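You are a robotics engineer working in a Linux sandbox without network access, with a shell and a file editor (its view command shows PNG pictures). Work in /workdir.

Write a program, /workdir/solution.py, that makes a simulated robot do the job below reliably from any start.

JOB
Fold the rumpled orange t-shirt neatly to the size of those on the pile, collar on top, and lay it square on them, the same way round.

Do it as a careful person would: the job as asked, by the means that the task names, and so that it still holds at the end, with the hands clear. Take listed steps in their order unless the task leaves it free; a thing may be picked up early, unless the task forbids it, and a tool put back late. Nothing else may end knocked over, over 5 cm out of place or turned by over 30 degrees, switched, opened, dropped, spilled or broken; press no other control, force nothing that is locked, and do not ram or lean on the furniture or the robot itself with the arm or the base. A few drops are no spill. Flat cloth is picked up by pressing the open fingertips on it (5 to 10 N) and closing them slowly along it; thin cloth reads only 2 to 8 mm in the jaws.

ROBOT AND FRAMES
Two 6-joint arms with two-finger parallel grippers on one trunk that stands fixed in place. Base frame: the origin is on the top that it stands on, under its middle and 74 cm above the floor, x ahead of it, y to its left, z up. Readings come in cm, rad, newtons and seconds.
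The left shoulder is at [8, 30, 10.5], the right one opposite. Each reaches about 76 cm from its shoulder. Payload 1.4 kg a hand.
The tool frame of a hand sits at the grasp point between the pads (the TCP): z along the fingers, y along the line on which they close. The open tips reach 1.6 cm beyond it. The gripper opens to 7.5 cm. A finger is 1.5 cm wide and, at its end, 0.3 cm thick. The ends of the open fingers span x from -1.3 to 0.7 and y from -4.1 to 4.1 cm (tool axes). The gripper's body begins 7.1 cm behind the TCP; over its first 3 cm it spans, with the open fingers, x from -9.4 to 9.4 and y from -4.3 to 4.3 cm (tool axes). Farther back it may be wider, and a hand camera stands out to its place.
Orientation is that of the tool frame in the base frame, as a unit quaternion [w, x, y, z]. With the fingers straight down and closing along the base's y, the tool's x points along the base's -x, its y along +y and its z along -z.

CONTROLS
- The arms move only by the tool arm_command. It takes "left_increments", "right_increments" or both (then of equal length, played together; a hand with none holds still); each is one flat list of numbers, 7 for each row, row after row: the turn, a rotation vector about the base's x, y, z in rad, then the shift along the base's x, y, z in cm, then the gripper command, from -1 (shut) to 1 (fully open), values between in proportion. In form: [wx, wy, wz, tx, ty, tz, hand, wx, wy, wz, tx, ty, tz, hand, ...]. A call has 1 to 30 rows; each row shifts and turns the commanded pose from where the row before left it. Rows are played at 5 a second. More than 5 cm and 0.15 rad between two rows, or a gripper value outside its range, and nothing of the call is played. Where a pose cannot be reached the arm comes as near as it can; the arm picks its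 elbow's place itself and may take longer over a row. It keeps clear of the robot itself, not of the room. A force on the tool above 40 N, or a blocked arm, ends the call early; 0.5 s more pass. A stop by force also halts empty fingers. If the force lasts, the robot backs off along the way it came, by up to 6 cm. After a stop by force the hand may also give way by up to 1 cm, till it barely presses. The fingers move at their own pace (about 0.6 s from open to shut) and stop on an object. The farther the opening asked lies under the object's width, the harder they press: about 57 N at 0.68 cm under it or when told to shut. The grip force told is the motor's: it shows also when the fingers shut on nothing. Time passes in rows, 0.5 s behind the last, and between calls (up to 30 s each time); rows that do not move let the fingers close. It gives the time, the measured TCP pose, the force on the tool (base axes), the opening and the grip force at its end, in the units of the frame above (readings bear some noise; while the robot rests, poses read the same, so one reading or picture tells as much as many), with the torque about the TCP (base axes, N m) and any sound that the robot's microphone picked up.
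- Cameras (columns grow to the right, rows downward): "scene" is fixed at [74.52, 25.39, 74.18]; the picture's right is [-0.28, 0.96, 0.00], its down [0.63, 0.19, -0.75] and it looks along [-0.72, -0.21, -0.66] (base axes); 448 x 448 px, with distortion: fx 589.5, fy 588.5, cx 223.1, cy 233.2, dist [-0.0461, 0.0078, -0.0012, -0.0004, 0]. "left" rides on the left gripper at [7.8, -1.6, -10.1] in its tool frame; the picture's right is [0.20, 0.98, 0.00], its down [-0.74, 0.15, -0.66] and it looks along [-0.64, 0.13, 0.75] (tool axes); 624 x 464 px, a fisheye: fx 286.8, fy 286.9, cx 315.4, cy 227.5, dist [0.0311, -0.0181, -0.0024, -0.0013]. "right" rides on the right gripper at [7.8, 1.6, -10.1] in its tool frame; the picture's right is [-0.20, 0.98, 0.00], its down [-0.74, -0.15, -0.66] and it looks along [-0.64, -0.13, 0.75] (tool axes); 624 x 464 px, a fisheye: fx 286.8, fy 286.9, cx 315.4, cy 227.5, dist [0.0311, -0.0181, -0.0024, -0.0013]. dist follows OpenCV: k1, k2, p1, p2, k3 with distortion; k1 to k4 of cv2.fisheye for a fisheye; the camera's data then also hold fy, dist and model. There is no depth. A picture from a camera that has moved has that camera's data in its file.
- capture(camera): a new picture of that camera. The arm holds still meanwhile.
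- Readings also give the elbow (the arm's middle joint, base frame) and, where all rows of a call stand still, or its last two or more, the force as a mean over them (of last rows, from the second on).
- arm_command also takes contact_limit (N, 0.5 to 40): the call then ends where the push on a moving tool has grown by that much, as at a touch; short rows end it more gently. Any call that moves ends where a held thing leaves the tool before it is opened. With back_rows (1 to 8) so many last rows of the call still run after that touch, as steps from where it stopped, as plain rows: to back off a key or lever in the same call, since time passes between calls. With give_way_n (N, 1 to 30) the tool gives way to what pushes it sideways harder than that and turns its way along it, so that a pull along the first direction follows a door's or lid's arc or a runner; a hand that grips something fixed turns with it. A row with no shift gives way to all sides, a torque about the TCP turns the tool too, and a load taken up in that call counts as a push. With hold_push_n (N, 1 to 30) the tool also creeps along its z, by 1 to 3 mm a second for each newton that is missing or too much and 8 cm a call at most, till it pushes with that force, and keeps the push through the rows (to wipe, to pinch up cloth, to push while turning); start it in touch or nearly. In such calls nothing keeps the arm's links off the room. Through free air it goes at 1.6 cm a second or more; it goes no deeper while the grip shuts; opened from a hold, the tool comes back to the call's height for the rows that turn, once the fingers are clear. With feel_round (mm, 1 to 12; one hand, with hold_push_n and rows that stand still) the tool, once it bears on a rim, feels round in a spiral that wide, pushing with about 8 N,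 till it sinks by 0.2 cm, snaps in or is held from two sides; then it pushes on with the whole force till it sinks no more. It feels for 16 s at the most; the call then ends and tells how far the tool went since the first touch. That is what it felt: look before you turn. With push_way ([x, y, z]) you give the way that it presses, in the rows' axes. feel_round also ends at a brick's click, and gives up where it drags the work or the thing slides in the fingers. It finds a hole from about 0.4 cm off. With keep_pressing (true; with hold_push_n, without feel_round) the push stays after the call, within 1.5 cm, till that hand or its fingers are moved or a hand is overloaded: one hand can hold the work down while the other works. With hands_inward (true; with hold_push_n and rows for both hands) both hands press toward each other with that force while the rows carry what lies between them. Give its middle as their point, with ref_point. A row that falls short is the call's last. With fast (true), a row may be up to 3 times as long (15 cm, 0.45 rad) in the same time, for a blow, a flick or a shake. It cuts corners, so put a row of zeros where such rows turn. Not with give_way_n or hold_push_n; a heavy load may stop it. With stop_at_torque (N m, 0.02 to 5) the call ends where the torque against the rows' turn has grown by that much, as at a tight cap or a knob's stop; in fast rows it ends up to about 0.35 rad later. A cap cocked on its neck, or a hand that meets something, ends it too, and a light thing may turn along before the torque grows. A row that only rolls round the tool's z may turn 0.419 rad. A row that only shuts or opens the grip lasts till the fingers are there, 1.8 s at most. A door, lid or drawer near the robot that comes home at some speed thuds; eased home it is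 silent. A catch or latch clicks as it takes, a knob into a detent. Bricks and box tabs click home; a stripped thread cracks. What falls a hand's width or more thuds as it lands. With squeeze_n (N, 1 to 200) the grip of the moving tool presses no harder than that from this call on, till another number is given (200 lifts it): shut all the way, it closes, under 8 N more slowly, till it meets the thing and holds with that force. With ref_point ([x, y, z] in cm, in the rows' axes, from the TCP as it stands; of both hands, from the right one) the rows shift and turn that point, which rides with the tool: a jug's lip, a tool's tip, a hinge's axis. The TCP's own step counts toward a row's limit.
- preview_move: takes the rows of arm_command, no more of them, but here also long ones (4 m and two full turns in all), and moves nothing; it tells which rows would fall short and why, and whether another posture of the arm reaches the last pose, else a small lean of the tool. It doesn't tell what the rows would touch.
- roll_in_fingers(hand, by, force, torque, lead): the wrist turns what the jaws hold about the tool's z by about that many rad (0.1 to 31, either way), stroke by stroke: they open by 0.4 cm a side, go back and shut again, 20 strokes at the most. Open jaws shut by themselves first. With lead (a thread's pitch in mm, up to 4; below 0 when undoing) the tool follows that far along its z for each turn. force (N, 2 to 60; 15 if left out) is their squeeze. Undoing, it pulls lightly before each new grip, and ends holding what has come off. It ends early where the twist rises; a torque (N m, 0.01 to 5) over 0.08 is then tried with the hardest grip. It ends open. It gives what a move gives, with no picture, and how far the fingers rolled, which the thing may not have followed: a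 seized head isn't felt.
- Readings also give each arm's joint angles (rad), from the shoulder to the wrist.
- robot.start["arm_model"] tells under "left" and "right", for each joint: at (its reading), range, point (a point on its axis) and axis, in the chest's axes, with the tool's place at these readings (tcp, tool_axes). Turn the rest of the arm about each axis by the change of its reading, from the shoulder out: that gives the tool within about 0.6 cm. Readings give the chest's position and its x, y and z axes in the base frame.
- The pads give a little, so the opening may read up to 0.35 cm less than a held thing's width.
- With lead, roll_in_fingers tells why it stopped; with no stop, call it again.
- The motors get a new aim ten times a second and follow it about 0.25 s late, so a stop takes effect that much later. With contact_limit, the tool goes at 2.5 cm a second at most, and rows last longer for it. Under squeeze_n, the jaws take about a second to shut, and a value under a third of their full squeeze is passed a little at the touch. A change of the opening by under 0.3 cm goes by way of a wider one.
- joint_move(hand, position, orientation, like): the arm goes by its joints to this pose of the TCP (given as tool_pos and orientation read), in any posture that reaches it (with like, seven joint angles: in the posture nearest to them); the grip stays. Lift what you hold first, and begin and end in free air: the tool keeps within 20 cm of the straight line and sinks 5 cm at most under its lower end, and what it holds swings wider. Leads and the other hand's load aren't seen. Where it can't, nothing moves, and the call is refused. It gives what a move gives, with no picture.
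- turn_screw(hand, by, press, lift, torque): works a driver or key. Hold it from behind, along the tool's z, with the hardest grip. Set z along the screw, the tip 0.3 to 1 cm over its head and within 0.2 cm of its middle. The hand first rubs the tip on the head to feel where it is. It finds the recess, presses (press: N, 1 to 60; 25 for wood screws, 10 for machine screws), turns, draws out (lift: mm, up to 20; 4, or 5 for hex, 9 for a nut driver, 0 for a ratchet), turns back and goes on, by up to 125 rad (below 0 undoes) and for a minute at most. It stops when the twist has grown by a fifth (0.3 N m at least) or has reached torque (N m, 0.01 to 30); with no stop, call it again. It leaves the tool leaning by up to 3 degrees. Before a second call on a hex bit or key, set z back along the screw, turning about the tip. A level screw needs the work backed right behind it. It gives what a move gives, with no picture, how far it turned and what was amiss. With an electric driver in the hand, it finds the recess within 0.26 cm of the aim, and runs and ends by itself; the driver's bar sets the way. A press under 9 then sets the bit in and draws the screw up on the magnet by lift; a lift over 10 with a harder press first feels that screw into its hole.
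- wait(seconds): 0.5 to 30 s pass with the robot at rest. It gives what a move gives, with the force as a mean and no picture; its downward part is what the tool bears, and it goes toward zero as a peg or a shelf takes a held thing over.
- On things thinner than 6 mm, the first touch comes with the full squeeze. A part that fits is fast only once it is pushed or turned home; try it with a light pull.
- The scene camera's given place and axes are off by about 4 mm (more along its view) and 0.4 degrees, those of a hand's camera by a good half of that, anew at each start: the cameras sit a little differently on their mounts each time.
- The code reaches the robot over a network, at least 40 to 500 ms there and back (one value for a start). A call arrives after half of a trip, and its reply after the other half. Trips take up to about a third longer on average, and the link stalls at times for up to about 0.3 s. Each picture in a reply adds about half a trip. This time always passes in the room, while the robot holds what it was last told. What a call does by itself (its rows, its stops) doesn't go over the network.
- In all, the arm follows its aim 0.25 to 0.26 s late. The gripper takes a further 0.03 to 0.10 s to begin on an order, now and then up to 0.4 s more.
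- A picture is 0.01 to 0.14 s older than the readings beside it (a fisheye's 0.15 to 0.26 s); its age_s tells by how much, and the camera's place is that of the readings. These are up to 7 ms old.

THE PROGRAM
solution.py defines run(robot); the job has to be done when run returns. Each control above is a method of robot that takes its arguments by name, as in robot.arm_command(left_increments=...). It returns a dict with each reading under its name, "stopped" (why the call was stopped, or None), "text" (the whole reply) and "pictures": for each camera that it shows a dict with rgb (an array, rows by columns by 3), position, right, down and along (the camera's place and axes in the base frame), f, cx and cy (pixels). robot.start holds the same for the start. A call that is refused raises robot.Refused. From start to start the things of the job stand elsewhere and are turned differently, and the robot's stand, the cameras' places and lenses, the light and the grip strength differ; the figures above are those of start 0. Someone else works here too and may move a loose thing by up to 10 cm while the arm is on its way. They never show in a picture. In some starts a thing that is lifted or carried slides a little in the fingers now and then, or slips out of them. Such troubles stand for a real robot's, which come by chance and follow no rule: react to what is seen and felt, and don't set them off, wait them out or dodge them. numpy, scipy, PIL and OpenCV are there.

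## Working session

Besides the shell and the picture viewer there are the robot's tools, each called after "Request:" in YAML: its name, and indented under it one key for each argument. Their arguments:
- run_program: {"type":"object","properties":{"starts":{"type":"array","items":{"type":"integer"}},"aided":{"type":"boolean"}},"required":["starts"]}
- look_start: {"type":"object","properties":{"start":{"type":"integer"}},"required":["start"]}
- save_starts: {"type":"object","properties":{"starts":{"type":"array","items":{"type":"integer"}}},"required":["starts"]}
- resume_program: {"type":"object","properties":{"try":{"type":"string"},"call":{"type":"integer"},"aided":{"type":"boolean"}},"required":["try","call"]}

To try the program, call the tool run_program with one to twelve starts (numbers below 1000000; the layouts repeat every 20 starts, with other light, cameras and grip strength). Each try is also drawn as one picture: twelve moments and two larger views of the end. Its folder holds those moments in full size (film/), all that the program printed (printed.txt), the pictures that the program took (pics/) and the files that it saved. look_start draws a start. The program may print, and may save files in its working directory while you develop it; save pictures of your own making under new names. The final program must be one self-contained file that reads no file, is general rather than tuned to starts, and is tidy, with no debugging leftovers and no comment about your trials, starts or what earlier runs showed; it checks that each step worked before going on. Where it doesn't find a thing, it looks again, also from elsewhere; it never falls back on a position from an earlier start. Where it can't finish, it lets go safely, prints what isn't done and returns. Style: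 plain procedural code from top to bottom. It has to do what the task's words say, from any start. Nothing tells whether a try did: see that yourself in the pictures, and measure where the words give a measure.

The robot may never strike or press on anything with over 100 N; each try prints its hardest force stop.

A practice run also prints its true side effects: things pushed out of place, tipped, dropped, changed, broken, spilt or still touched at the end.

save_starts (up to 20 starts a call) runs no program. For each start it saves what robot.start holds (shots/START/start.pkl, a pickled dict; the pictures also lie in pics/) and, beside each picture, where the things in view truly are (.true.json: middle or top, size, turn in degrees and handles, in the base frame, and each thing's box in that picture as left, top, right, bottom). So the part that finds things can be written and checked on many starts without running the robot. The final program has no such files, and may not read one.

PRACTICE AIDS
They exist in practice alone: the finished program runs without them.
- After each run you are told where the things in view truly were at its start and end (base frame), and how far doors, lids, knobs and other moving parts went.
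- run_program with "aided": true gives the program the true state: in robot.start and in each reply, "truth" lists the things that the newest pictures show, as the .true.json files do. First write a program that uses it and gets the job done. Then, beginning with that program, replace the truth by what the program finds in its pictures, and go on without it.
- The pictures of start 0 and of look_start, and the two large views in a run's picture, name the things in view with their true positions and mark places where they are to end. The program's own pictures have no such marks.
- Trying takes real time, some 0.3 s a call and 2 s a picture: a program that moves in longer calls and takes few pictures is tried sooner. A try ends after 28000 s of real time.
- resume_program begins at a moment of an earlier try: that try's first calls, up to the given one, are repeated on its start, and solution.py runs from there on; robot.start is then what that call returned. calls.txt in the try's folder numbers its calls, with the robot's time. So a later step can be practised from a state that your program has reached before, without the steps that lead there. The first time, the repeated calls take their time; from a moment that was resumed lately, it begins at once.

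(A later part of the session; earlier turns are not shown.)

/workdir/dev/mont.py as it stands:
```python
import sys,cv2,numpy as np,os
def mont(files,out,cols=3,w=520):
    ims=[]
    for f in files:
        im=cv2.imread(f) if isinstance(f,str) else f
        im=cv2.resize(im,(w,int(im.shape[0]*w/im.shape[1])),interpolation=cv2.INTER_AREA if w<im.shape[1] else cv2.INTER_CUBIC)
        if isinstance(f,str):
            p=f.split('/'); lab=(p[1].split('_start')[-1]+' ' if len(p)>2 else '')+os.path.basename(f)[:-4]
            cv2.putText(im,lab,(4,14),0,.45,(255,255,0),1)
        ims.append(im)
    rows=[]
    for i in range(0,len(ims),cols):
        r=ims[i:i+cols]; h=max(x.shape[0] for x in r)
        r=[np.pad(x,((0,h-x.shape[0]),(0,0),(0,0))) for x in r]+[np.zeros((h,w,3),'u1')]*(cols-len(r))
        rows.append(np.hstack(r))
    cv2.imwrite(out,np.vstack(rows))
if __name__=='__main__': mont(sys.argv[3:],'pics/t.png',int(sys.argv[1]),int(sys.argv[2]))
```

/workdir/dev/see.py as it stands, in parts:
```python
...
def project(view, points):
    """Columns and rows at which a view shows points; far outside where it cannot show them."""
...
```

Request:
run_program:
  starts: [0,1,4,5,7,8,10,12,13,14]
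  aided: true

```text
start 0: the program ran to its end; ended at 104 s after 57 calls; force stops 0; side effects: none; picture: runs/008_start0/film.png
truly, at the start (base frame, cm): orange t-shirt middle [25.4, 13.1, 2.4], its own corners (two of the hem, then the upper outer ends) [[24.1, 15.8, 0.1], [23.4, 13.4, 0.1], [28.8, 8.8, 0.1], [17.2, 12.9, 0.7]], the middle of its top edge [31.3, 14.5, 1.0], 23% lying open; folded orange t-shirt middle [28.5, -27.5, 3.1], turned 91.0 degrees; folded orange t-shirt middle [27.5, -27.9, 1.0], turned 89.0 degrees; cool pack middle [36.2, 50.5, 0.8], turned -179.0 degrees; test strip box middle [24.2, 50.7, 0.9], turned 178.0 degrees; blue mailer left inner wall middle [27.6, 61.5, 0.2], turned to 0.0 degrees (shut 90.0, open 0.0); blue mailer left wall top middle [27.6, 65.1, 0.2], turned to 0.0 degrees (shut 90.0, open 0.0); blue mailer left front ear middle [37.0, 69.8, 0.2], turned to -0.0 degrees (shut 90.0, open 0.0); blue mailer left outer wall middle [27.6, 68.8, 0.2], turned to 0.0 degrees (shut 90.0, open 0.0)
truly, at the end (base frame, cm): orange t-shirt middle [32.3, 9.6, -0.4], its own corners (two of the hem, then the upper outer ends) [[14.7, 28.7, 1.6], [44.7, 32.0, 1.3], [47.8, 2.7, -12.1], [12.7, -5.3, 1.3]], the middle of its top edge [36.3, -0.3, 1.2], 77% lying open; folded orange t-shirt middle [28.5, -27.5, 3.1], turned 91.0 degrees; folded orange t-shirt middle [27.5, -27.9, 1.0], turned 89.0 degrees
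truly, parts that move: blue mailer left inner wall turns from 90 (shut) to 0 (open) degrees: 0 at the start, 0 to 0 on the way, 0 at the end; blue mailer left wall top turns from 90 (shut) to 0 (open) degrees: 0 at the start, 0 to 0 on the way, 0 at the end; blue mailer left front ear turns from 90 (shut) to 0 (open) degrees: -0 at the start, -0 to -0 on the way, -0 at the end; blue mailer left outer wall turns from 90 (shut) to 0 (open) degrees: 0 at the start, 0 to 0 on the way, 0 at the end; blue mailer left back ear turns from 90 (shut) to 0 (open) degrees: 0 at the start, 0 to 0 on the way, 0 at the end; blue mailer left lid wing turns from 90 (shut) to 0 (open) degrees: 0 at the start, 0 to 0 on the way, 0 at the end

start 1: the program crashed; ended at 30 s after 23 calls; force stops 0; side effects: club tee is still touched; picture: runs/008_start1/film.png
truly, at the start (base frame, cm): orange t-shirt middle [23.8, 15.3, 2.4], its own corners (two of the hem, then the upper outer ends) [[23.1, 18.2, 0.1], [21.9, 16.0, 0.1], [26.2, 10.4, 0.1], [15.7, 16.7, 0.7]], the middle of its top edge [29.9, 15.3, 1.0], 23% lying open; folded orange t-shirt middle [28.5, -27.5, 3.1], turned 91.0 degrees; folded orange t-shirt middle [27.5, -27.9, 1.0], turned 89.0 degrees; cool pack middle [36.2, 50.5, 0.8], turned -179.0 degrees; test strip box middle [24.2, 50.7, 0.9], turned 178.0 degrees; blue mailer left inner wall middle [27.6, 61.5, 0.2], turned to 0.0 degrees (shut 90.0, open 0.0); blue mailer left wall top middle [27.6, 65.1, 0.2], turned to 0.0 degrees (shut 90.0, open 0.0); blue mailer left front ear middle [37.0, 69.8, 0.2], turned to -0.0 degrees (shut 90.0, open 0.0); blue mailer left outer wall middle [27.6, 68.8, 0.2], turned to 0.0 degrees (shut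 90.0, open 0.0)
truly, at the end (base frame, cm): orange t-shirt middle [24.1, 15.2, 3.3], its own corners (two of the hem, then the upper outer ends) [[23.1, 18.5, 0.2], [21.9, 16.0, 0.1], [26.2, 10.4, 0.1], [18.0, 16.1, 7.6]], the middle of its top edge [29.9, 15.4, 1.0], 22% lying open; cool pack middle [36.2, 50.5, 0.8], turned -179.0 degrees; test strip box middle [24.2, 50.7, 0.9], turned 178.0 degrees; pond sample flask middle [12.5, 50.5, 1.0], turned -178.0 degrees; blue mailer left inner wall middle [27.6, 61.5, 0.2], turned to 0.0 degrees (shut 90.0, open 0.0); washing basket middle [-20.5, 13.0, 4.3], turned -90.0 degrees; blue mailer left wall top middle [27.6, 65.1, 0.2], turned to 0.0 degrees (shut 90.0, open 0.0)
truly, parts that move: blue mailer left inner wall turns from 90 (shut) to 0 (open) degrees: 0 at the start, 0 to 0 on the way, 0 at the end; blue mailer left wall top turns from 90 (shut) to 0 (open) degrees: 0 at the start, 0 to 0 on the way, 0 at the end; blue mailer left front ear turns from 90 (shut) to 0 (open) degrees: -0 at the start, -0 to -0 on the way, -0 at the end; blue mailer left outer wall turns from 90 (shut) to 0 (open) degrees: 0 at the start, 0 to 0 on the way, 0 at the end
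Traceback (most recent call last):
  File "solution.py", line 585, in run
    glide(cell,{'right':[at(p+[3,0],12),[28,8,30],[36,12,50]]},pace=4,turns={'right':facing(50)})
    ~~~~~^^^^^^^^^^^^^^^^^^^^^^^^^^^^^^^^^^^^^^^^^^^^^^^^^^^^^^^^^^^^^^^^^^^^^^^^^^^^^^^^^^^^^^^^
  File "solution.py", line 407, in glide
    play(cell, plan(cell, ways, pace, turns), **how)
    ~~~~^^^^^^^^^^^^^^^^^^^^^^^^^^^^^^^^^^^^^^^^^^^^
  File "solution.py", line 498, in play
    _play(cell,paths,**how)
    ~~~~~^^^^^^^^^^^^^^^^^^
  File "solution.py", line 382, in play
    raise Trouble(cell.reading["stopped"] or "a move fell short")
<run_path>.Trouble: a move fell short

start 4: the program ran to its end; ended at 127 s after 58 calls; force stops 0; side effects: none; picture: runs/008_start4/film.png
truly, at the start (base frame, cm): orange t-shirt middle [22.2, 9.4, 2.4], its own corners (two of the hem, then the upper outer ends) [[21.9, 12.4, 0.1], [20.4, 10.4, 0.1], [23.8, 4.2, 0.1], [14.4, 12.1, 0.7]], the middle of its top edge [28.2, 8.5, 1.0], 23% lying open; folded orange t-shirt middle [28.5, -27.5, 3.1], turned 91.0 degrees; folded orange t-shirt middle [27.5, -27.9, 1.0], turned 89.0 degrees; cool pack middle [36.2, 50.5, 0.8], turned -179.0 degrees; test strip box middle [24.2, 50.7, 0.9], turned 178.0 degrees; blue mailer left inner wall middle [27.6, 61.5, 0.2], turned to 0.0 degrees (shut 90.0, open 0.0); blue mailer left wall top middle [27.6, 65.1, 0.2], turned to 0.0 degrees (shut 90.0, open 0.0); blue mailer left front ear middle [37.0, 69.8, 0.2], turned to -0.0 degrees (shut 90.0, open 0.0); blue mailer left outer wall middle [27.6, 68.8, 0.2], turned to 0.0 degrees (shut 90.0, open 0.0)
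truly, at the end (base frame, cm): orange t-shirt middle [32.7, 9.8, -0.5], its own corners (two of the hem, then the upper outer ends) [[22.3, 28.2, 2.3], [46.2, 33.1, 0.6], [48.1, 3.5, -12.3], [13.1, -6.1, 0.7]], the middle of its top edge [36.0, -9.2, 0.2], 84% lying open; folded orange t-shirt middle [28.5, -27.5, 3.1], turned 91.0 degrees; folded orange t-shirt middle [27.5, -27.9, 1.0], turned 89.0 degrees
truly, parts that move: blue mailer left inner wall turns from 90 (shut) to 0 (open) degrees: 0 at the start, 0 to 0 on the way, 0 at the end; blue mailer left wall top turns from 90 (shut) to 0 (open) degrees: 0 at the start, 0 to 0 on the way, 0 at the end; blue mailer left front ear turns from 90 (shut) to 0 (open) degrees: -0 at the start, -0 to -0 on the way, -0 at the end; blue mailer left outer wall turns from 90 (shut) to 0 (open) degrees: 0 at the start, 0 to 0 on the way, 0 at the end; blue mailer left back ear turns from 90 (shut) to 0 (open) degrees: 0 at the start, 0 to 0 on the way, 0 at the end; blue mailer left lid wing turns from 90 (shut) to 0 (open) degrees: 0 at the start, 0 to 0 on the way, 0 at the end

start 5: the program ran to its end; ended at 104 s after 57 calls; force stops 0; side effects: none; picture: runs/008_start5/film.png
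truly, at the start (base frame, cm): orange t-shirt middle [22.0, -0.4, 2.4], its own corners (two of the hem, then the upper outer ends) [[22.4, 2.6, 0.1], [20.5, 1.0, 0.1], [22.4, -5.9, 0.1], [15.1, 4.0, 0.7]], the middle of its top edge [27.7, -2.7, 1.0], 23% lying open; cool pack middle [36.2, 40.5, 0.8], turned -179.0 degrees; folded orange t-shirt middle [28.5, -37.5, 3.1], turned 91.0 degrees; folded orange t-shirt middle [27.5, -37.9, 1.0], turned 89.0 degrees; test strip box middle [24.2, 40.7, 0.9], turned 178.0 degrees; blue mailer left inner wall middle [27.6, 51.5, 0.2], turned to 0.0 degrees (shut 90.0, open 0.0); blue mailer left wall top middle [27.6, 55.1, 0.2], turned to 0.0 degrees (shut 90.0, open 0.0); blue mailer left front ear middle [37.0, 59.8, 0.2], turned to -0.0 degrees (shut 90.0, open 0.0); blue mailer left outer wall middle [27.6, 58.8, 0.2], turned to 0.0 degrees (shut 90.0, open 0.0); blue mailer left back ear middle [18.3, 59.8, 0.2], turned to 0.0 degrees (shut 90.0, open 0.0); blue mailer front wall middle [37.1, 72.5, 0.2], turned to 0.0 degrees (shut 90.0, open 0.0)
truly, at the end (base frame, cm): orange t-shirt middle [32.6, -0.8, -0.4], its own corners (two of the hem, then the upper outer ends) [[23.8, 15.7, 1.4], [46.1, 21.6, 0.7], [47.2, -8.1, -12.4], [13.2, -14.9, 1.6]], the middle of its top edge [37.2, -12.6, 1.3], 76% lying open; test strip box middle [24.2, 40.7, 0.9], turned 178.0 degrees; cool pack middle [36.2, 40.5, 0.8], turned -179.0 degrees
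truly, parts that move: blue mailer left inner wall turns from 90 (shut) to 0 (open) degrees: 0 at the start, 0 to 0 on the way, 0 at the end; blue mailer left wall top turns from 90 (shut) to 0 (open) degrees: 0 at the start, 0 to 0 on the way, 0 at the end; blue mailer left front ear turns from 90 (shut) to 0 (open) degrees: -0 at the start, -0 to -0 on the way, -0 at the end; blue mailer left outer wall turns from 90 (shut) to 0 (open) degrees: 0 at the start, 0 to 0 on the way, 0 at the end; blue mailer left back ear turns from 90 (shut) to 0 (open) degrees: 0 at the start, 0 to 0 on the way, 0 at the end; blue mailer front wall turns from 90 (shut) to 0 (open) degrees: 0 at the start, 0 to 0 on the way, 0 at the end; blue mailer left lid wing turns from 90 (shut) to 0 (open) degrees: 0 at the start, 0 to 0 on the way, 0 at the end

start 7: the program ran to its end; ended at 109 s after 58 calls; force stops 0; side effects: none; picture: runs/008_start7/film.png
truly, at the start (base frame, cm): orange t-shirt middle [27.7, 9.4, 2.4], its own corners (two of the hem, then the upper outer ends) [[28.2, 12.4, 0.1], [26.2, 10.8, 0.1], [27.9, 3.9, 0.1], [20.9, 14.1, 0.7]], the middle of its top edge [33.2, 6.9, 1.0], 23% lying open; folded orange t-shirt middle [28.5, -27.5, 3.1], turned 91.0 degrees; folded orange t-shirt middle [27.5, -27.9, 1.0], turned 89.0 degrees; cool pack middle [36.2, 50.5, 0.8], turned -179.0 degrees; test strip box middle [24.2, 50.7, 0.9], turned 178.0 degrees; blue mailer left inner wall middle [27.6, 61.5, 0.2], turned to 0.0 degrees (shut 90.0, open 0.0); blue mailer left wall top middle [27.6, 65.1, 0.2], turned to 0.0 degrees (shut 90.0, open 0.0); blue mailer left front ear middle [37.0, 69.8, 0.2], turned to -0.0 degrees (shut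 90.0, open 0.0); blue mailer left outer wall middle [27.6, 68.8, 0.2], turned to 0.0 degrees (shut 90.0, open 0.0)
truly, at the end (base frame, cm): orange t-shirt middle [31.7, 7.4, -0.1], its own corners (two of the hem, then the upper outer ends) [[15.0, 27.2, 2.2], [45.7, 30.3, 0.9], [46.2, -1.7, -10.9], [13.0, -5.1, 1.0]], the middle of its top edge [35.4, -3.6, 0.2], 76% lying open; folded orange t-shirt middle [28.5, -27.5, 3.1], turned 91.0 degrees; folded orange t-shirt middle [27.5, -27.9, 1.0], turned 89.0 degrees
truly, parts that move: blue mailer left inner wall turns from 90 (shut) to 0 (open) degrees: 0 at the start, 0 to 0 on the way, 0 at the end; blue mailer left wall top turns from 90 (shut) to 0 (open) degrees: 0 at the start, 0 to 0 on the way, 0 at the end; blue mailer left front ear turns from 90 (shut) to 0 (open) degrees: -0 at the start, -0 to -0 on the way, -0 at the end; blue mailer left outer wall turns from 90 (shut) to 0 (open) degrees: 0 at the start, 0 to 0 on the way, 0 at the end; blue mailer left back ear turns from 90 (shut) to 0 (open) degrees: 0 at the start, 0 to 0 on the way, 0 at the end

start 8: the program ran to its end; ended at 100 s after 61 calls; force stops 0; side effects: none; picture: runs/008_start8/film.png
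truly, at the start (base frame, cm): orange t-shirt middle [19.4, 8.9, 2.4], its own corners (two of the hem, then the upper outer ends) [[17.5, 11.3, 0.1], [17.3, 8.8, 0.1], [23.5, 5.4, 0.1], [11.3, 7.0, 0.7]], the middle of its top edge [24.9, 11.4, 1.0], 23% lying open; folded orange t-shirt middle [28.5, -27.5, 3.1], turned 91.0 degrees; cool pack middle [36.2, 50.5, 0.8], turned -179.0 degrees; test strip box middle [24.2, 50.7, 0.9], turned 178.0 degrees; pond sample flask middle [12.5, 50.5, 1.0], turned -178.0 degrees; blue mailer left inner wall middle [27.6, 61.5, 0.2], turned to 0.0 degrees (shut 90.0, open 0.0); blue mailer left wall top middle [27.6, 65.1, 0.2], turned to 0.0 degrees (shut 90.0, open 0.0); blue mailer left front ear middle [37.0, 69.8, 0.2], turned to -0.0 degrees (shut 90.0, open 0.0); blue mailer left outer wall middle [27.6, 68.8, 0.2], turned to 0.0 degrees (shut 90.0, open 0.0)
truly, at the end (base frame, cm): orange t-shirt middle [32.6, 7.9, -0.4], its own corners (two of the hem, then the upper outer ends) [[46.9, 30.6, -2.5], [22.3, 27.1, 2.2], [16.3, -6.0, 2.9], [47.3, -1.9, -11.9]], the middle of its top edge [33.1, -10.8, 0.2], 79% lying open; folded orange t-shirt middle [28.5, -27.5, 3.1], turned 91.0 degrees
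truly, parts that move: blue mailer left inner wall turns from 90 (shut) to 0 (open) degrees: 0 at the start, 0 to 0 on the way, 0 at the end; blue mailer left wall top turns from 90 (shut) to 0 (open) degrees: 0 at the start, 0 to 0 on the way, 0 at the end; blue mailer left front ear turns from 90 (shut) to 0 (open) degrees: -0 at the start, -0 to -0 on the way, -0 at the end; blue mailer left outer wall turns from 90 (shut) to 0 (open) degrees: 0 at the start, 0 to 0 on the way, 0 at the end; blue mailer left back ear turns from 90 (shut) to 0 (open) degrees: 0 at the start, 0 to 0 on the way, 0 at the end; blue mailer left lid wing turns from 90 (shut) to 0 (open) degrees: 0 at the start, 0 to 0 on the way, 0 at the end

start 10: the program crashed; ended at 56 s after 31 calls; force stops 0; side effects: club tee is still touched; picture: runs/008_start10/film.png
truly, at the start (base frame, cm): orange t-shirt middle [22.6, 0.1, 2.4], its own corners (two of the hem, then the upper outer ends) [[23.1, 3.1, 0.1], [21.1, 1.5, 0.1], [22.7, -5.4, 0.1], [15.9, 4.8, 0.7]], the middle of its top edge [28.1, -2.4, 1.0], 23% lying open; cool pack middle [36.2, 40.5, 0.8], turned -179.0 degrees; folded orange t-shirt middle [28.5, -37.5, 3.1], turned 91.0 degrees; folded orange t-shirt middle [27.5, -37.9, 1.0], turned 89.0 degrees; test strip box middle [24.2, 40.7, 0.9], turned 178.0 degrees; blue mailer left inner wall middle [27.6, 51.5, 0.2], turned to 0.0 degrees (shut 90.0, open 0.0); blue mailer left wall top middle [27.6, 55.1, 0.2], turned to 0.0 degrees (shut 90.0, open 0.0); blue mailer left front ear middle [37.0, 59.8, 0.2], turned to -0.0 degrees (shut 90.0, open 0.0); blue mailer left outer wall middle [27.6, 58.8, 0.2], turned to 0.0 degrees (shut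 90.0, open 0.0); blue mailer front wall middle [37.1, 72.5, 0.2], turned to 0.0 degrees (shut 90.0, open 0.0)
truly, at the end (base frame, cm): orange t-shirt middle [33.3, 0.0, 2.9], its own corners (two of the hem, then the upper outer ends) [[38.7, -2.9, 0.2], [38.2, 20.9, 0.2], [33.4, 13.3, 0.1], [27.4, -24.4, 8.8]], the middle of its top edge [32.6, -2.7, 0.2], 33% lying open; folded orange t-shirt middle [28.5, -37.5, 3.1], turned 91.0 degrees; folded orange t-shirt middle [27.5, -37.9, 1.0], turned 89.0 degrees; cool pack middle [36.2, 40.5, 0.8], turned -179.0 degrees; test strip box middle [24.2, 40.7, 0.9], turned 178.0 degrees; pond sample flask middle [12.5, 40.5, 1.0], turned -178.0 degrees; blue mailer left inner wall middle [27.6, 51.5, 0.2], turned to 0.0 degrees (shut 90.0, open 0.0); blue mailer left wall top middle [27.6, 55.1, 0.2], turned to 0.0 degrees (shut 90.0, open 0.0)
truly, parts that move: blue mailer left inner wall turns from 90 (shut) to 0 (open) degrees: 0 at the start, 0 to 0 on the way, 0 at the end; blue mailer left wall top turns from 90 (shut) to 0 (open) degrees: 0 at the start, 0 to 0 on the way, 0 at the end; blue mailer left front ear turns from 90 (shut) to 0 (open) degrees: -0 at the start, -0 to -0 on the way, -0 at the end; blue mailer left outer wall turns from 90 (shut) to 0 (open) degrees: 0 at the start, 0 to 0 on the way, 0 at the end; blue mailer front wall turns from 90 (shut) to 0 (open) degrees: 0 at the start, 0 to 0 on the way, 0 at the end; blue mailer left back ear turns from 90 (shut) to 0 (open) degrees: 0 at the start, 0 to 0 on the way, 0 at the end; blue mailer left lid wing turns from 90 (shut) to 0 (open) degrees: 0 at the start, 0 to 0 on the way, 0 at the end
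Traceback (most recent call last):
  File "solution.py", line 599, in run
    pinch(cell,{second:(p,grasp(cell,second,p,around(-60*SIDE[second])))})
    ~~~~~^^^^^^^^^^^^^^^^^^^^^^^^^^^^^^^^^^^^^^^^^^^^^^^^^^^^^^^^^^^^^^^^^
  File "solution.py", line 558, in pinch
    play(cell,{h:follow(cell,h,[at(spots[h][0],z) for z in zs],[R[h]]*len(zs)) for h in hands},gaps={h:np.r_[[gap]*7,np.linspace(gap,0,5)[1:]] for h in hands})
    ~~~~^^^^^^^^^^^^^^^^^^^^^^^^^^^^^^^^^^^^^^^^^^^^^^^^^^^^^^^^^^^^^^^^^^^^^^^^^^^^^^^^^^^^^^^^^^^^^^^^^^^^^^^^^^^^^^^^^^^^^^^^^^^^^^^^^^^^^^^^^^^^^^^^^^^^^^^
  File "solution.py", line 498, in play
    _play(cell,paths,**how)
    ~~~~~^^^^^^^^^^^^^^^^^^
  File "solution.py", line 382, in play
    raise Trouble(cell.reading["stopped"] or "a move fell short")
<run_path>.Trouble: stopped in row 10 (left hand): the held thing left the tool; the commanded pose is now the measured one

start 12: the program ran to its end; ended at 110 s after 58 calls; force stops 0; side effects: none; picture: runs/008_start12/film.png
truly, at the start (base frame, cm): orange t-shirt middle [23.7, 10.6, 2.4], its own corners (two of the hem, then the upper outer ends) [[22.0, 13.1, 0.1], [21.7, 10.6, 0.1], [27.7, 6.9, 0.1], [15.6, 9.1, 0.7]], the middle of its top edge [29.4, 12.9, 1.0], 24% lying open; folded orange t-shirt middle [28.5, -27.5, 3.1], turned 91.0 degrees; folded orange t-shirt middle [27.5, -27.9, 1.0], turned 89.0 degrees; cool pack middle [36.2, 50.5, 0.8], turned -179.0 degrees; test strip box middle [24.2, 50.7, 0.9], turned 178.0 degrees; blue mailer left inner wall middle [27.6, 61.5, 0.2], turned to 0.0 degrees (shut 90.0, open 0.0); blue mailer left wall top middle [27.6, 65.1, 0.2], turned to 0.0 degrees (shut 90.0, open 0.0); blue mailer left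 front ear middle [37.0, 69.8, 0.2], turned to -0.0 degrees (shut 90.0, open 0.0); blue mailer left outer wall middle [27.6, 68.8, 0.2], turned to 0.0 degrees (shut 90.0, open 0.0)
truly, at the end (base frame, cm): orange t-shirt middle [32.7, 10.1, -0.6], its own corners (two of the hem, then the upper outer ends) [[22.0, 27.3, 2.2], [44.5, 33.8, 1.2], [47.0, 4.7, -13.1], [12.9, -6.4, 1.2]], the middle of its top edge [37.8, -3.5, 1.2], 79% lying open; folded orange t-shirt middle [28.5, -27.5, 3.1], turned 91.0 degrees; folded orange t-shirt middle [27.5, -27.9, 1.0], turned 89.0 degrees
truly, parts that move: blue mailer left inner wall turns from 90 (shut) to 0 (open) degrees: 0 at the start, 0 to 0 on the way, 0 at the end; blue mailer left wall top turns from 90 (shut) to 0 (open) degrees: 0 at the start, 0 to 0 on the way, 0 at the end; blue mailer left front ear turns from 90 (shut) to 0 (open) degrees: -0 at the start, -0 to -0 on the way, -0 at the end; blue mailer left outer wall turns from 90 (shut) to 0 (open) degrees: 0 at the start, 0 to 0 on the way, 0 at the end; blue mailer left back ear turns from 90 (shut) to 0 (open) degrees: 0 at the start, 0 to 0 on the way, 0 at the end; blue mailer left lid wing turns from 90 (shut) to 0 (open) degrees: 0 at the start, 0 to 0 on the way, 0 at the end

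start 13: the program crashed; ended at 91 s after 44 calls; force stops 0; side effects: none; picture: runs/008_start13/film.png
truly, at the start (base frame, cm): orange t-shirt middle [15.3, 7.5, 2.4], its own corners (two of the hem, then the upper outer ends) [[14.1, 10.4, 0.1], [13.2, 8.0, 0.1], [18.2, 3.0, 0.1], [7.0, 8.0, 0.7]], the middle of its top edge [21.3, 8.3, 1.0], 23% lying open; folded orange t-shirt middle [28.5, -27.5, 3.1], turned 91.0 degrees; folded orange t-shirt middle [27.5, -27.9, 1.0], turned 89.0 degrees; cool pack middle [36.2, 50.5, 0.8], turned -179.0 degrees; test strip box middle [24.2, 50.7, 0.9], turned 178.0 degrees; blue mailer left inner wall middle [27.6, 61.5, 0.2], turned to 0.0 degrees (shut 90.0, open 0.0); blue mailer left wall top middle [27.6, 65.1, 0.2], turned to 0.0 degrees (shut 90.0, open 0.0); blue mailer left front ear middle [37.0, 69.8, 0.2], turned to -0.0 degrees (shut 90.0, open 0.0); blue mailer left outer wall middle [27.6, 68.8, 0.2], turned to 0.0 degrees (shut 90.0, open 0.0)
truly, at the end (base frame, cm): orange t-shirt middle [21.1, 3.4, 1.0], its own corners (two of the hem, then the upper outer ends) [[41.9, 6.2, 0.5], [26.6, -10.2, 0.4], [15.8, -15.4, 1.2], [18.1, 26.5, 0.5]], the middle of its top edge [24.9, 3.7, 0.6], 52% lying open; folded orange t-shirt middle [28.5, -27.5, 3.1], turned 91.0 degrees; folded orange t-shirt middle [27.5, -27.9, 1.0], turned 89.0 degrees; clothes peg middle [-22.0, -1.0, 0.9], turned -70.0 degrees
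truly, parts that move: blue mailer left inner wall turns from 90 (shut) to 0 (open) degrees: 0 at the start, 0 to 0 on the way, 0 at the end; blue mailer left wall top turns from 90 (shut) to 0 (open) degrees: 0 at the start, 0 to 0 on the way, 0 at the end; blue mailer left front ear turns from 90 (shut) to 0 (open) degrees: -0 at the start, -0 to -0 on the way, -0 at the end; blue mailer left outer wall turns from 90 (shut) to 0 (open) degrees: 0 at the start, 0 to 0 on the way, 0 at the end; blue mailer left back ear turns from 90 (shut) to 0 (open) degrees: 0 at the start, 0 to 0 on the way, 0 at the end; blue mailer left lid wing turns from 90 (shut) to 0 (open) degrees: 0 at the start, 0 to 0 on the way, 0 at the end
Traceback (most recent call last):
  File "solution.py", line 613, in run
    pinch(cell,{'left':(hp,Rl),'right':(sp,Rr)})
    ~~~~~^^^^^^^^^^^^^^^^^^^^^^^^^^^^^^^^^^^^^^^
  File "solution.py", line 556, in pinch
    swing(cell,{h:follow(cell,h,[at(spots[h][0],over)],[R[h]])[0] for h in hands},gaps={h:gap for h in hands})
    ~~~~~^^^^^^^^^^^^^^^^^^^^^^^^^^^^^^^^^^^^^^^^^^^^^^^^^^^^^^^^^^^^^^^^^^^^^^^^^^^^^^^^^^^^^^^^^^^^^^^^^^^^^
  File "solution.py", line 493, in swing
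    play(cell,paths,**how)
    ~~~~^^^^^^^^^^^^^^^^^^
  File "solution.py", line 498, in play
    _play(cell,paths,**how)
    ~~~~~^^^^^^^^^^^^^^^^^^
  File "solution.py", line 382, in play
    raise Trouble(cell.reading["stopped"] or "a move fell short")
<run_path>.Trouble: a move fell short

start 14: the program ran to its end; ended at 99 s after 57 calls; force stops 0; side effects: none; picture: runs/008_start14/film.png
truly, at the start (base frame, cm): orange t-shirt middle [24.0, 6.7, 2.4], its own corners (two of the hem, then the upper outer ends) [[24.0, 9.8, 0.1], [22.3, 8.0, 0.1], [24.9, 1.3, 0.1], [16.6, 10.4, 0.7]], the middle of its top edge [29.8, 5.1, 1.0], 23% lying open; folded orange t-shirt middle [28.5, -32.5, 3.1], turned 91.0 degrees; folded orange t-shirt middle [27.5, -32.9, 1.0], turned 89.0 degrees; cool pack middle [36.2, 45.5, 0.8], turned -179.0 degrees; test strip box middle [24.2, 45.7, 0.9], turned 178.0 degrees; blue mailer left inner wall middle [27.6, 56.5, 0.2], turned to 0.0 degrees (shut 90.0, open 0.0); blue mailer left wall top middle [27.6, 60.1, 0.2], turned to 0.0 degrees (shut 90.0, open 0.0); blue mailer left front ear middle [37.0, 64.8, 0.2], turned to -0.0 degrees (shut 90.0, open 0.0); blue mailer left outer wall middle [27.6, 63.8, 0.2], turned to 0.0 degrees (shut 90.0, open 0.0)
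truly, at the end (base frame, cm): orange t-shirt middle [32.9, 4.8, -0.6], its own corners (two of the hem, then the upper outer ends) [[22.9, 20.9, 2.5], [45.6, 27.3, 0.9], [47.7, -1.8, -12.7], [12.9, -10.0, 0.7]], the middle of its top edge [36.8, -11.4, 1.3], 79% lying open; folded orange t-shirt middle [28.5, -32.5, 3.1], turned 91.0 degrees
truly, parts that move: blue mailer left inner wall turns from 90 (shut) to 0 (open) degrees: 0 at the start, 0 to 0 on the way, 0 at the end; blue mailer left wall top turns from 90 (shut) to 0 (open) degrees: 0 at the start, 0 to 0 on the way, 0 at the end; blue mailer left front ear turns from 90 (shut) to 0 (open) degrees: -0 at the start, -0 to -0 on the way, -0 at the end; blue mailer left outer wall turns from 90 (shut) to 0 (open) degrees: 0 at the start, 0 to 0 on the way, 0 at the end; blue mailer left back ear turns from 90 (shut) to 0 (open) degrees: 0 at the start, 0 to 0 on the way, 0 at the end; blue mailer left lid wing turns from 90 (shut) to 0 (open) degrees: 0 at the start, 0 to 0 on the way, 0 at the end
```

```bash
cd /workdir; fs=""; for s in 0 4 5 7 8 12 14; do fs="$fs $(ls runs/008_start$s/*_top.jpg | tail -3)"; done; python3 dev/mont.py 3 470 $fs; tail -2 runs/008_start1/log.txt | cut -c1-700; tail -3 runs/008_start13/log.txt | cut -c1-700;  tail -2 runs/008_start10/log.txt | cut -c1-700; grep -h span runs/008_start{0,8}/log.txt
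```

```text
# 22 t 28.7 real 72 rows 11  | r tip [17.4 19.7  0.4] err [0.1 0.2 0.9] F [-1. -6. -1.] gap 0.3
# 23 t 29.9 real 88 rows 15  | r tip [19.7 19.5  8. ] err [-15.8   8.5 -40.6] F [ 3. 10.  2.] gap 0.3 right hand out of reach, approached as far as the arm can: row 3 (row 3: the arm would meet the other arm; short by 1.5 cm and 0.035 rad)
grasp left [26.54 -8.36] (np.int64(-90), 0, np.float64(3.6948891959259287))
ROOM -1.5
# 44 t 90.7 real 522 rows 22  | l tip [29.9 -3.4 13.4] err [3.2 4.9 5.3] F [-4. 10. -5.] gap 3.49 | r tip [ 17.7 -11.8  11.8] err [1.2 1.7 3.9] F [ 1. -1.  2.] gap 3.52 left hand out of reach, approached as far as the arm can: row 19 (row 19: the arm would meet the other arm; short by 0.4 cm and 0.035 rad)
# 30 t 52.9 real 258 rows 19  | l tip [33.4 12.   8.5] err [ 0.  -0.   0.5] F [-3.  2.  0.] gap 3.53
# 31 t 56.1 real 292 rows 11  | l tip [33.7 12.   0.5] err [ 0.2 -0.   1. ] F [ 2. -2.  1.] gap 1.22 stopped in row 10 (left hand): the held thing left the tool; the commanded pose is now the measured one
span 41.546799330945156 1.2974811874519716
span 43.680782244864254 3.1634982735328734
span 27.824985095286046 0.7937717188440274
span 31.252704697100185 1.3660521170298878
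span 33.433722604013106 3.1850342101169673
span 32.53411115288185 0.7992792285211294
span 35.78977933365448 1.5436110477484988
span 40.27364669006386 1.059743691339115
span 43.88073518993932 1.4526551914636485
span 46.03960490364136 3.293785477761631
span 26.072374050870955 0.7895499631451948
span 29.85217135748614 1.009752656530022
span 33.47419548653007 1.3877285274860895
span 35.54999920737036 3.3119248066457985
```

View /workdir/pics/t.png

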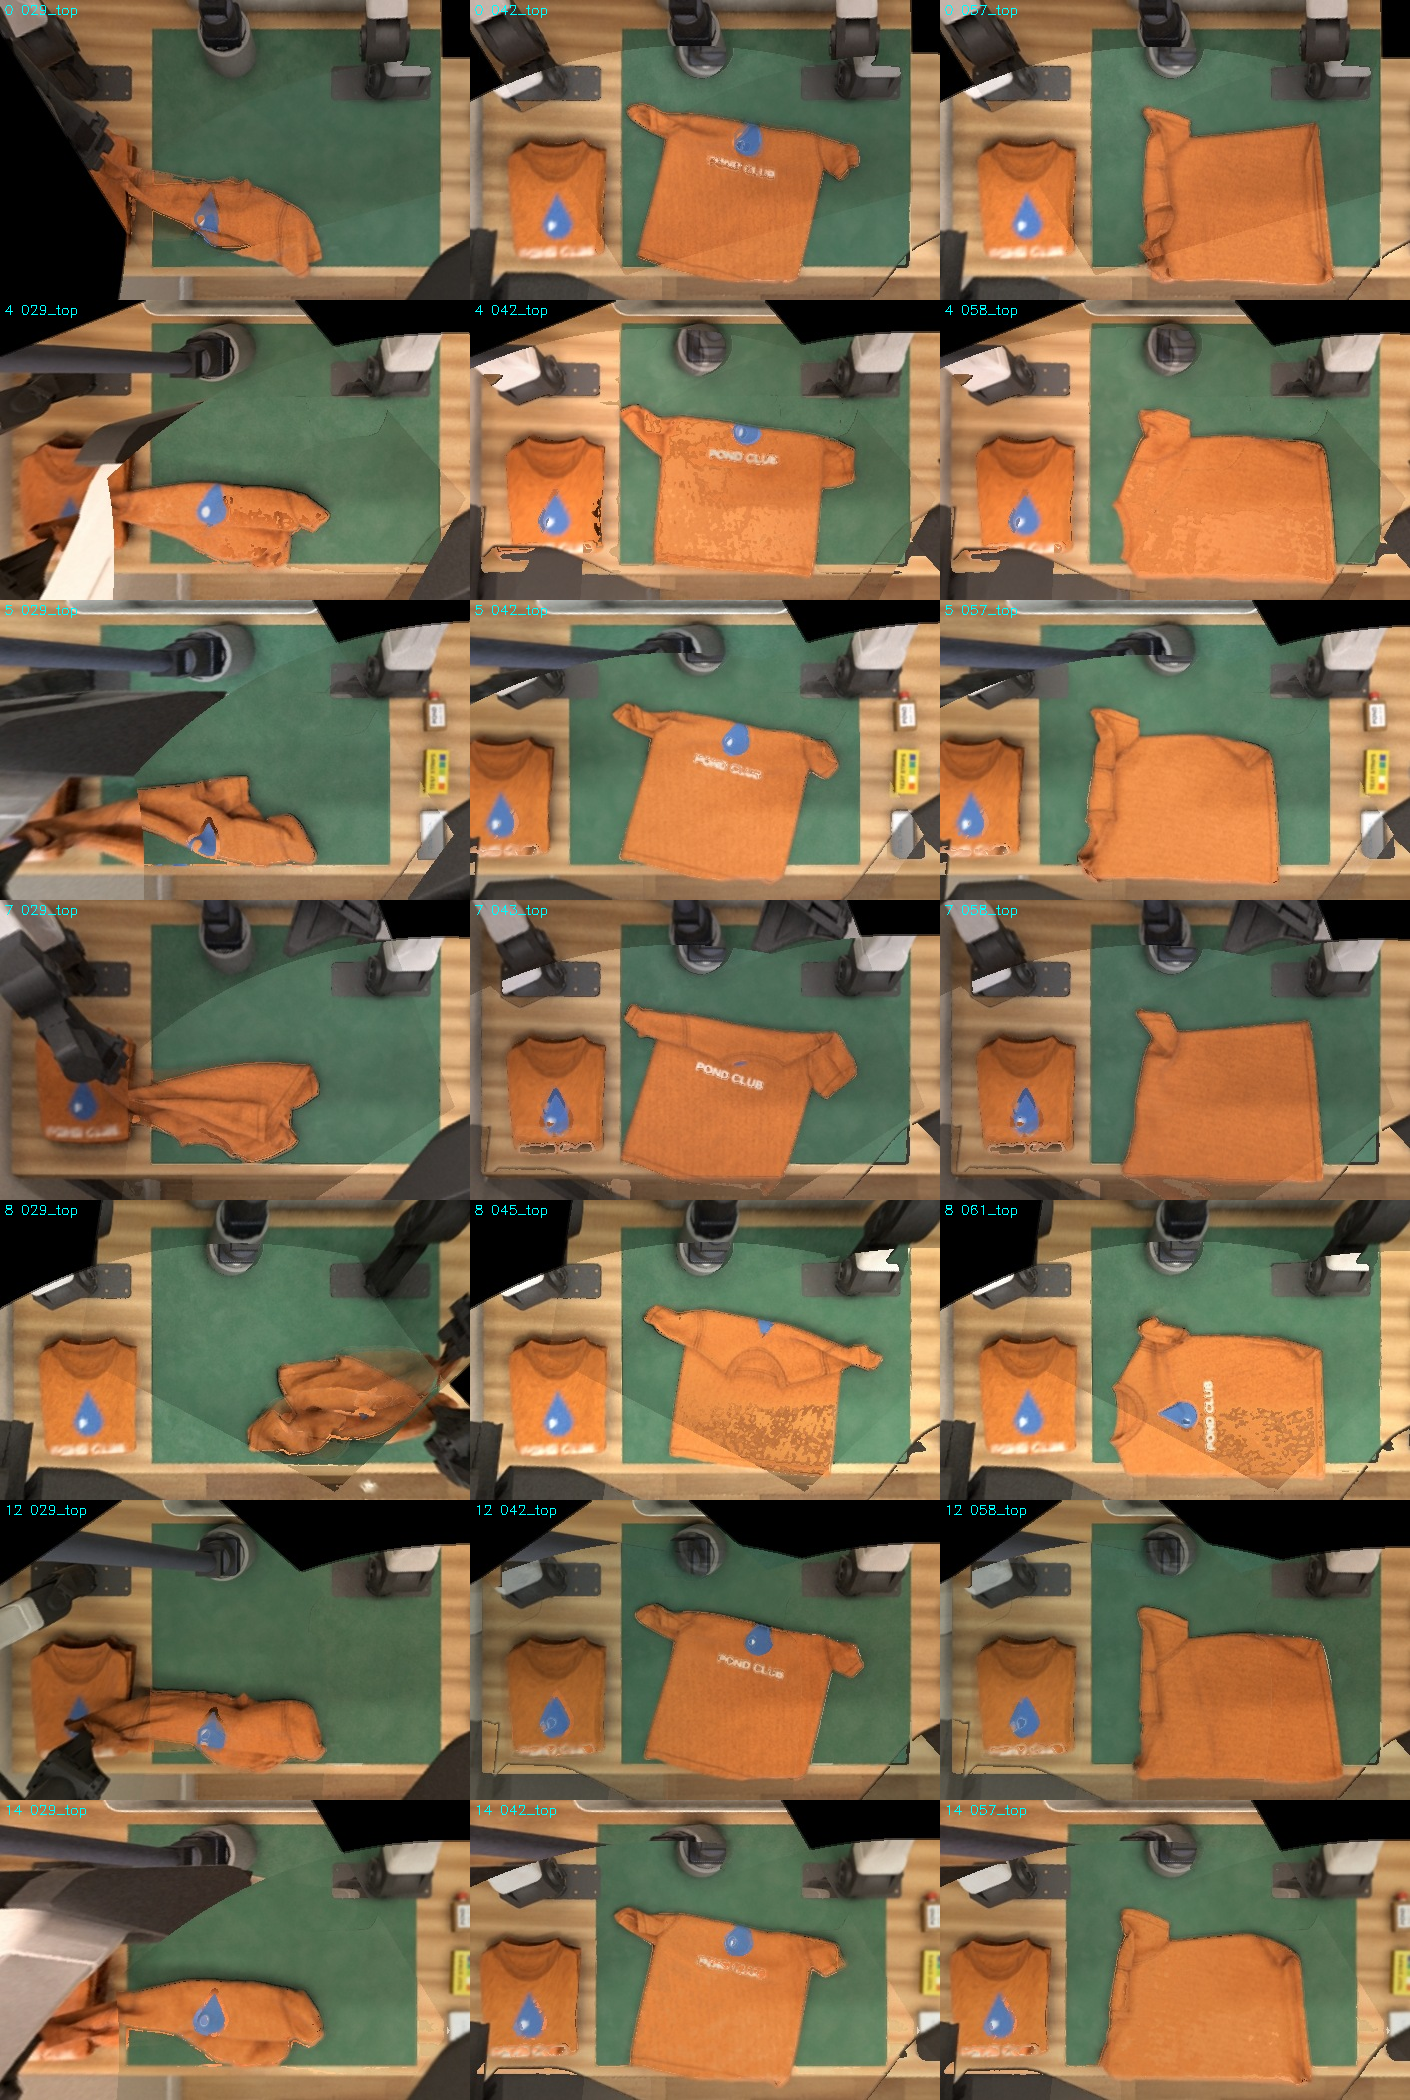

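```bash
cd /workdir; cat > dev/v.py <<'E'
import sys,pickle,glob,os
sys.path.insert(0,'/workdir/dev')
for f in ('kin','see','mot','dbg','common'): exec(open(f'/workdir/dev/{f}.py').read())
log=print
from mont import mont
def load(run,start,k=-1,what='views'):
    return pickle.load(open(sorted(glob.glob(f'/workdir/runs/{run:03d}_start{start}/*_{what}.pkl'))[k],'rb'))
def zoom(v,x0,x1,y0,y1,s=10,h=.3,grid=False):
    X,Y=np.mgrid[x0:x1:1/s,y0:y1:1/s]; P=np.dstack([X,Y,X*0+h])
    im=cv2.remap(np.ascontiguousarray(v.picture['rgb'][...,::-1]),*project(v,P),cv2.INTER_CUBIC)
    if grid:
        for x in range(int(np.ceil(x0/5))*5,int(x1),5): cv2.line(im,(0,int((x-x0)*s)),(8,int((x-x0)*s)),(255,255,255)); cv2.putText(im,str(x),(9,int((x-x0)*s)+4),0,.35,(255,255,255))
        for y in range(int(np.ceil(y0/5))*5,int(y1),5): cv2.line(im,(int((y-y0)*s),0),(int((y-y0)*s),8),(255,255,255)); cv2.putText(im,str(y),(int((y-y0)*s)-6,18),0,.35,(255,255,255))
    return im
E
python3 - <<'E'
exec(open('/workdir/dev/v.py').read())
ims=[]
for s in (4,8,12):
    V=load(8,s); ims+=[zoom(v,8,50,-18,40,12,grid=True) for v in V[:2]]
mont(ims,'pics/t.png',2,696)
E
grep -v cap runs/008_start4/log.txt | tail -22 | cut -c1-230
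```

```text
# 36 t 74.6 real 440 rows 6  | l tip [20.3 26.8  2.9] err [ 0.2 -0.4 -0.1] F [ 5. -2.  2.] gap 0.18 | r tip [ 13.2 -12.3   3.1] err [0.2 0.7 0.2] F [ 0.  1. -0.] gap 0.2
# 37 t 75.8 real 449 rows 2  | l tip [20.  26.9  3. ] err [-0.1 -0.2 -0.3] F [-2.  1. -2.] gap 3.47 | r tip [ 13.  -12.9   3.2] err [ 0.   0.2 -0.1] F [ 1.  1. -0.] gap 3.49
# 38 t 77.5 real 454 rows 4  | l tip [20.  26.9 11.9] err [-0.1 -0.3 -0.4] F [-1.  1. -3.] gap 3.47 | r tip [ 12.8 -13.4  11.8] err [-0.1 -0.3 -0.5] F [ 1. -1. -2.] gap 3.49
# 39 t 82.7 real 458 rows 22  | l tip [29.7 17.9 39.4] err [ 0.1  0.  -0.4] F [-0. -0. -1.] gap 0.34 | r tip [23.1 -9.6 38. ] err [ 0.4  0.  -0.5] F [-2.  2. -3.] gap 0.38
grasp right [ 14.56 -14.08] (np.int64(30), 0, np.float64(3.1526368900689725))
grasp left [41.02 -7.29] (np.int64(-75), 16, np.float64(2.877408801419006))
# 43 t 89.4 real 469 rows 20  | l tip [40.9 -7.1  8.9] err [-0.1  0.3  0.9] F [1. 0. 1.] gap 3.46 | r tip [ 14.6 -13.9   8.3] err [0.  0.1 0.3] F [2. 1. 2.] gap 3.47
# 44 t 103.2 real 547 rows 11  | l tip [41.3 -7.4  0.6] err [ 0.2 -0.1  1.1] F [-0.  0.  3.] gap 0.25 | r tip [ 14.2 -13.4   0.2] err [-0.3  0.6  0.8] F [ 1. -2.  6.] gap 0.23
# 45 t 107.6 real 579 rows 17  | l tip [53.1 23.  43. ] err [ 0.1 -0.5 -0.9] F [ 4. -2.  6.] gap 0.25 | r tip [52.6 -1.7 43.5] err [-0.4  0.  -0.5] F [-2.  1. -0.] gap 0.23
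# 46 t 108.6 real 584 rows 1  | l tip [53.2 25.3 43. ] err [ 0.2 -0.3 -1. ] F [ 3. -2.  3.] gap 0.25 | r tip [53.2 -3.3 42.4] err [ 0.3  0.5 -1.5] F [5. 5. 7.] gap 0.23
span 28.5676297522235 0.74857163495248
# 47 t 109.7 real 589 rows 1  | l tip [53.2 27.2 43.1] err [ 0.2 -0.4 -0.9] F [ 4. -1.  5.] gap 0.25 | r tip [53.  -5.2 43. ] err [ 0.   0.6 -1. ] F [6. 5. 8.] gap 0.23
span 32.380403380625694 0.9357980065502787
# 48 t 110.8 real 595 rows 1  | l tip [53.2 28.3 43.1] err [ 0.3 -1.2 -0.9] F [-3. -3. -6.] gap 0.25 | r tip [52.8 -6.4 42.9] err [-0.2  1.3 -1.1] F [6. 6. 7.] gap 0.23
span 34.69744843884035 2.6187529483356258
# 49 t 111.8 real 600 rows 1  | l tip [53.2 29.2 43.2] err [ 0.3 -2.2 -0.8] F [-2. -5. -4.] gap 0.25 | r tip [52.5 -7.4 42.8] err [-0.4  2.3 -1.1] F [3. 6. 5.] gap 0.23
span 36.646204306553585 4.66999708062238
# 51 t 116.0 real 618 rows 14  | l tip [31.  28.7  4.7] err [ 0.9 -0.5 -0.4] F [ 6. -1. -0.] gap 0.25 | r tip [30.9 -6.1  5. ] err [0.9 1.3 0.1] F [5. 7. 1.] gap 0.22
# 52 t 118.0 real 628 rows 6  | l tip [22.4 27.7  1.9] err [ 0.1 -0.6 -0.1] F [ 4. -2.  1.] gap 0.23 | r tip [14.4 -5.9  1.9] err [ 0.4  1.4 -0. ] F [3. 5. 1.] gap 0.22
# 53 t 119.2 real 633 rows 2  | l tip [22.  28.2  2. ] err [-0.2 -0.1 -0.3] F [-1.  1. -3.] gap 3.55 | r tip [14.  -7.1  2.1] err [ 0.   0.3 -0.2] F [ 2.  2. -1.] gap 3.53
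# 54 t 120.8 real 640 rows 4  | l tip [22.1 28.2 10.9] err [-0.1 -0.1 -0.4] F [-1.  0. -4.] gap 3.55 | r tip [14.  -7.5 10.9] err [-0.  -0.1 -0.4] F [-0. -0. -2.] gap 3.53
# 55 t 125.7 real 643 rows 20  | l tip [29.9 17.9 39.4] err [ 0.3 -0.  -0.5] F [-0. -2. -2.] gap 0.29 | r tip [23.  -9.6 38.1] err [ 0.3  0.1 -0.4] F [-1.  1. -1.] gap 0.23
```

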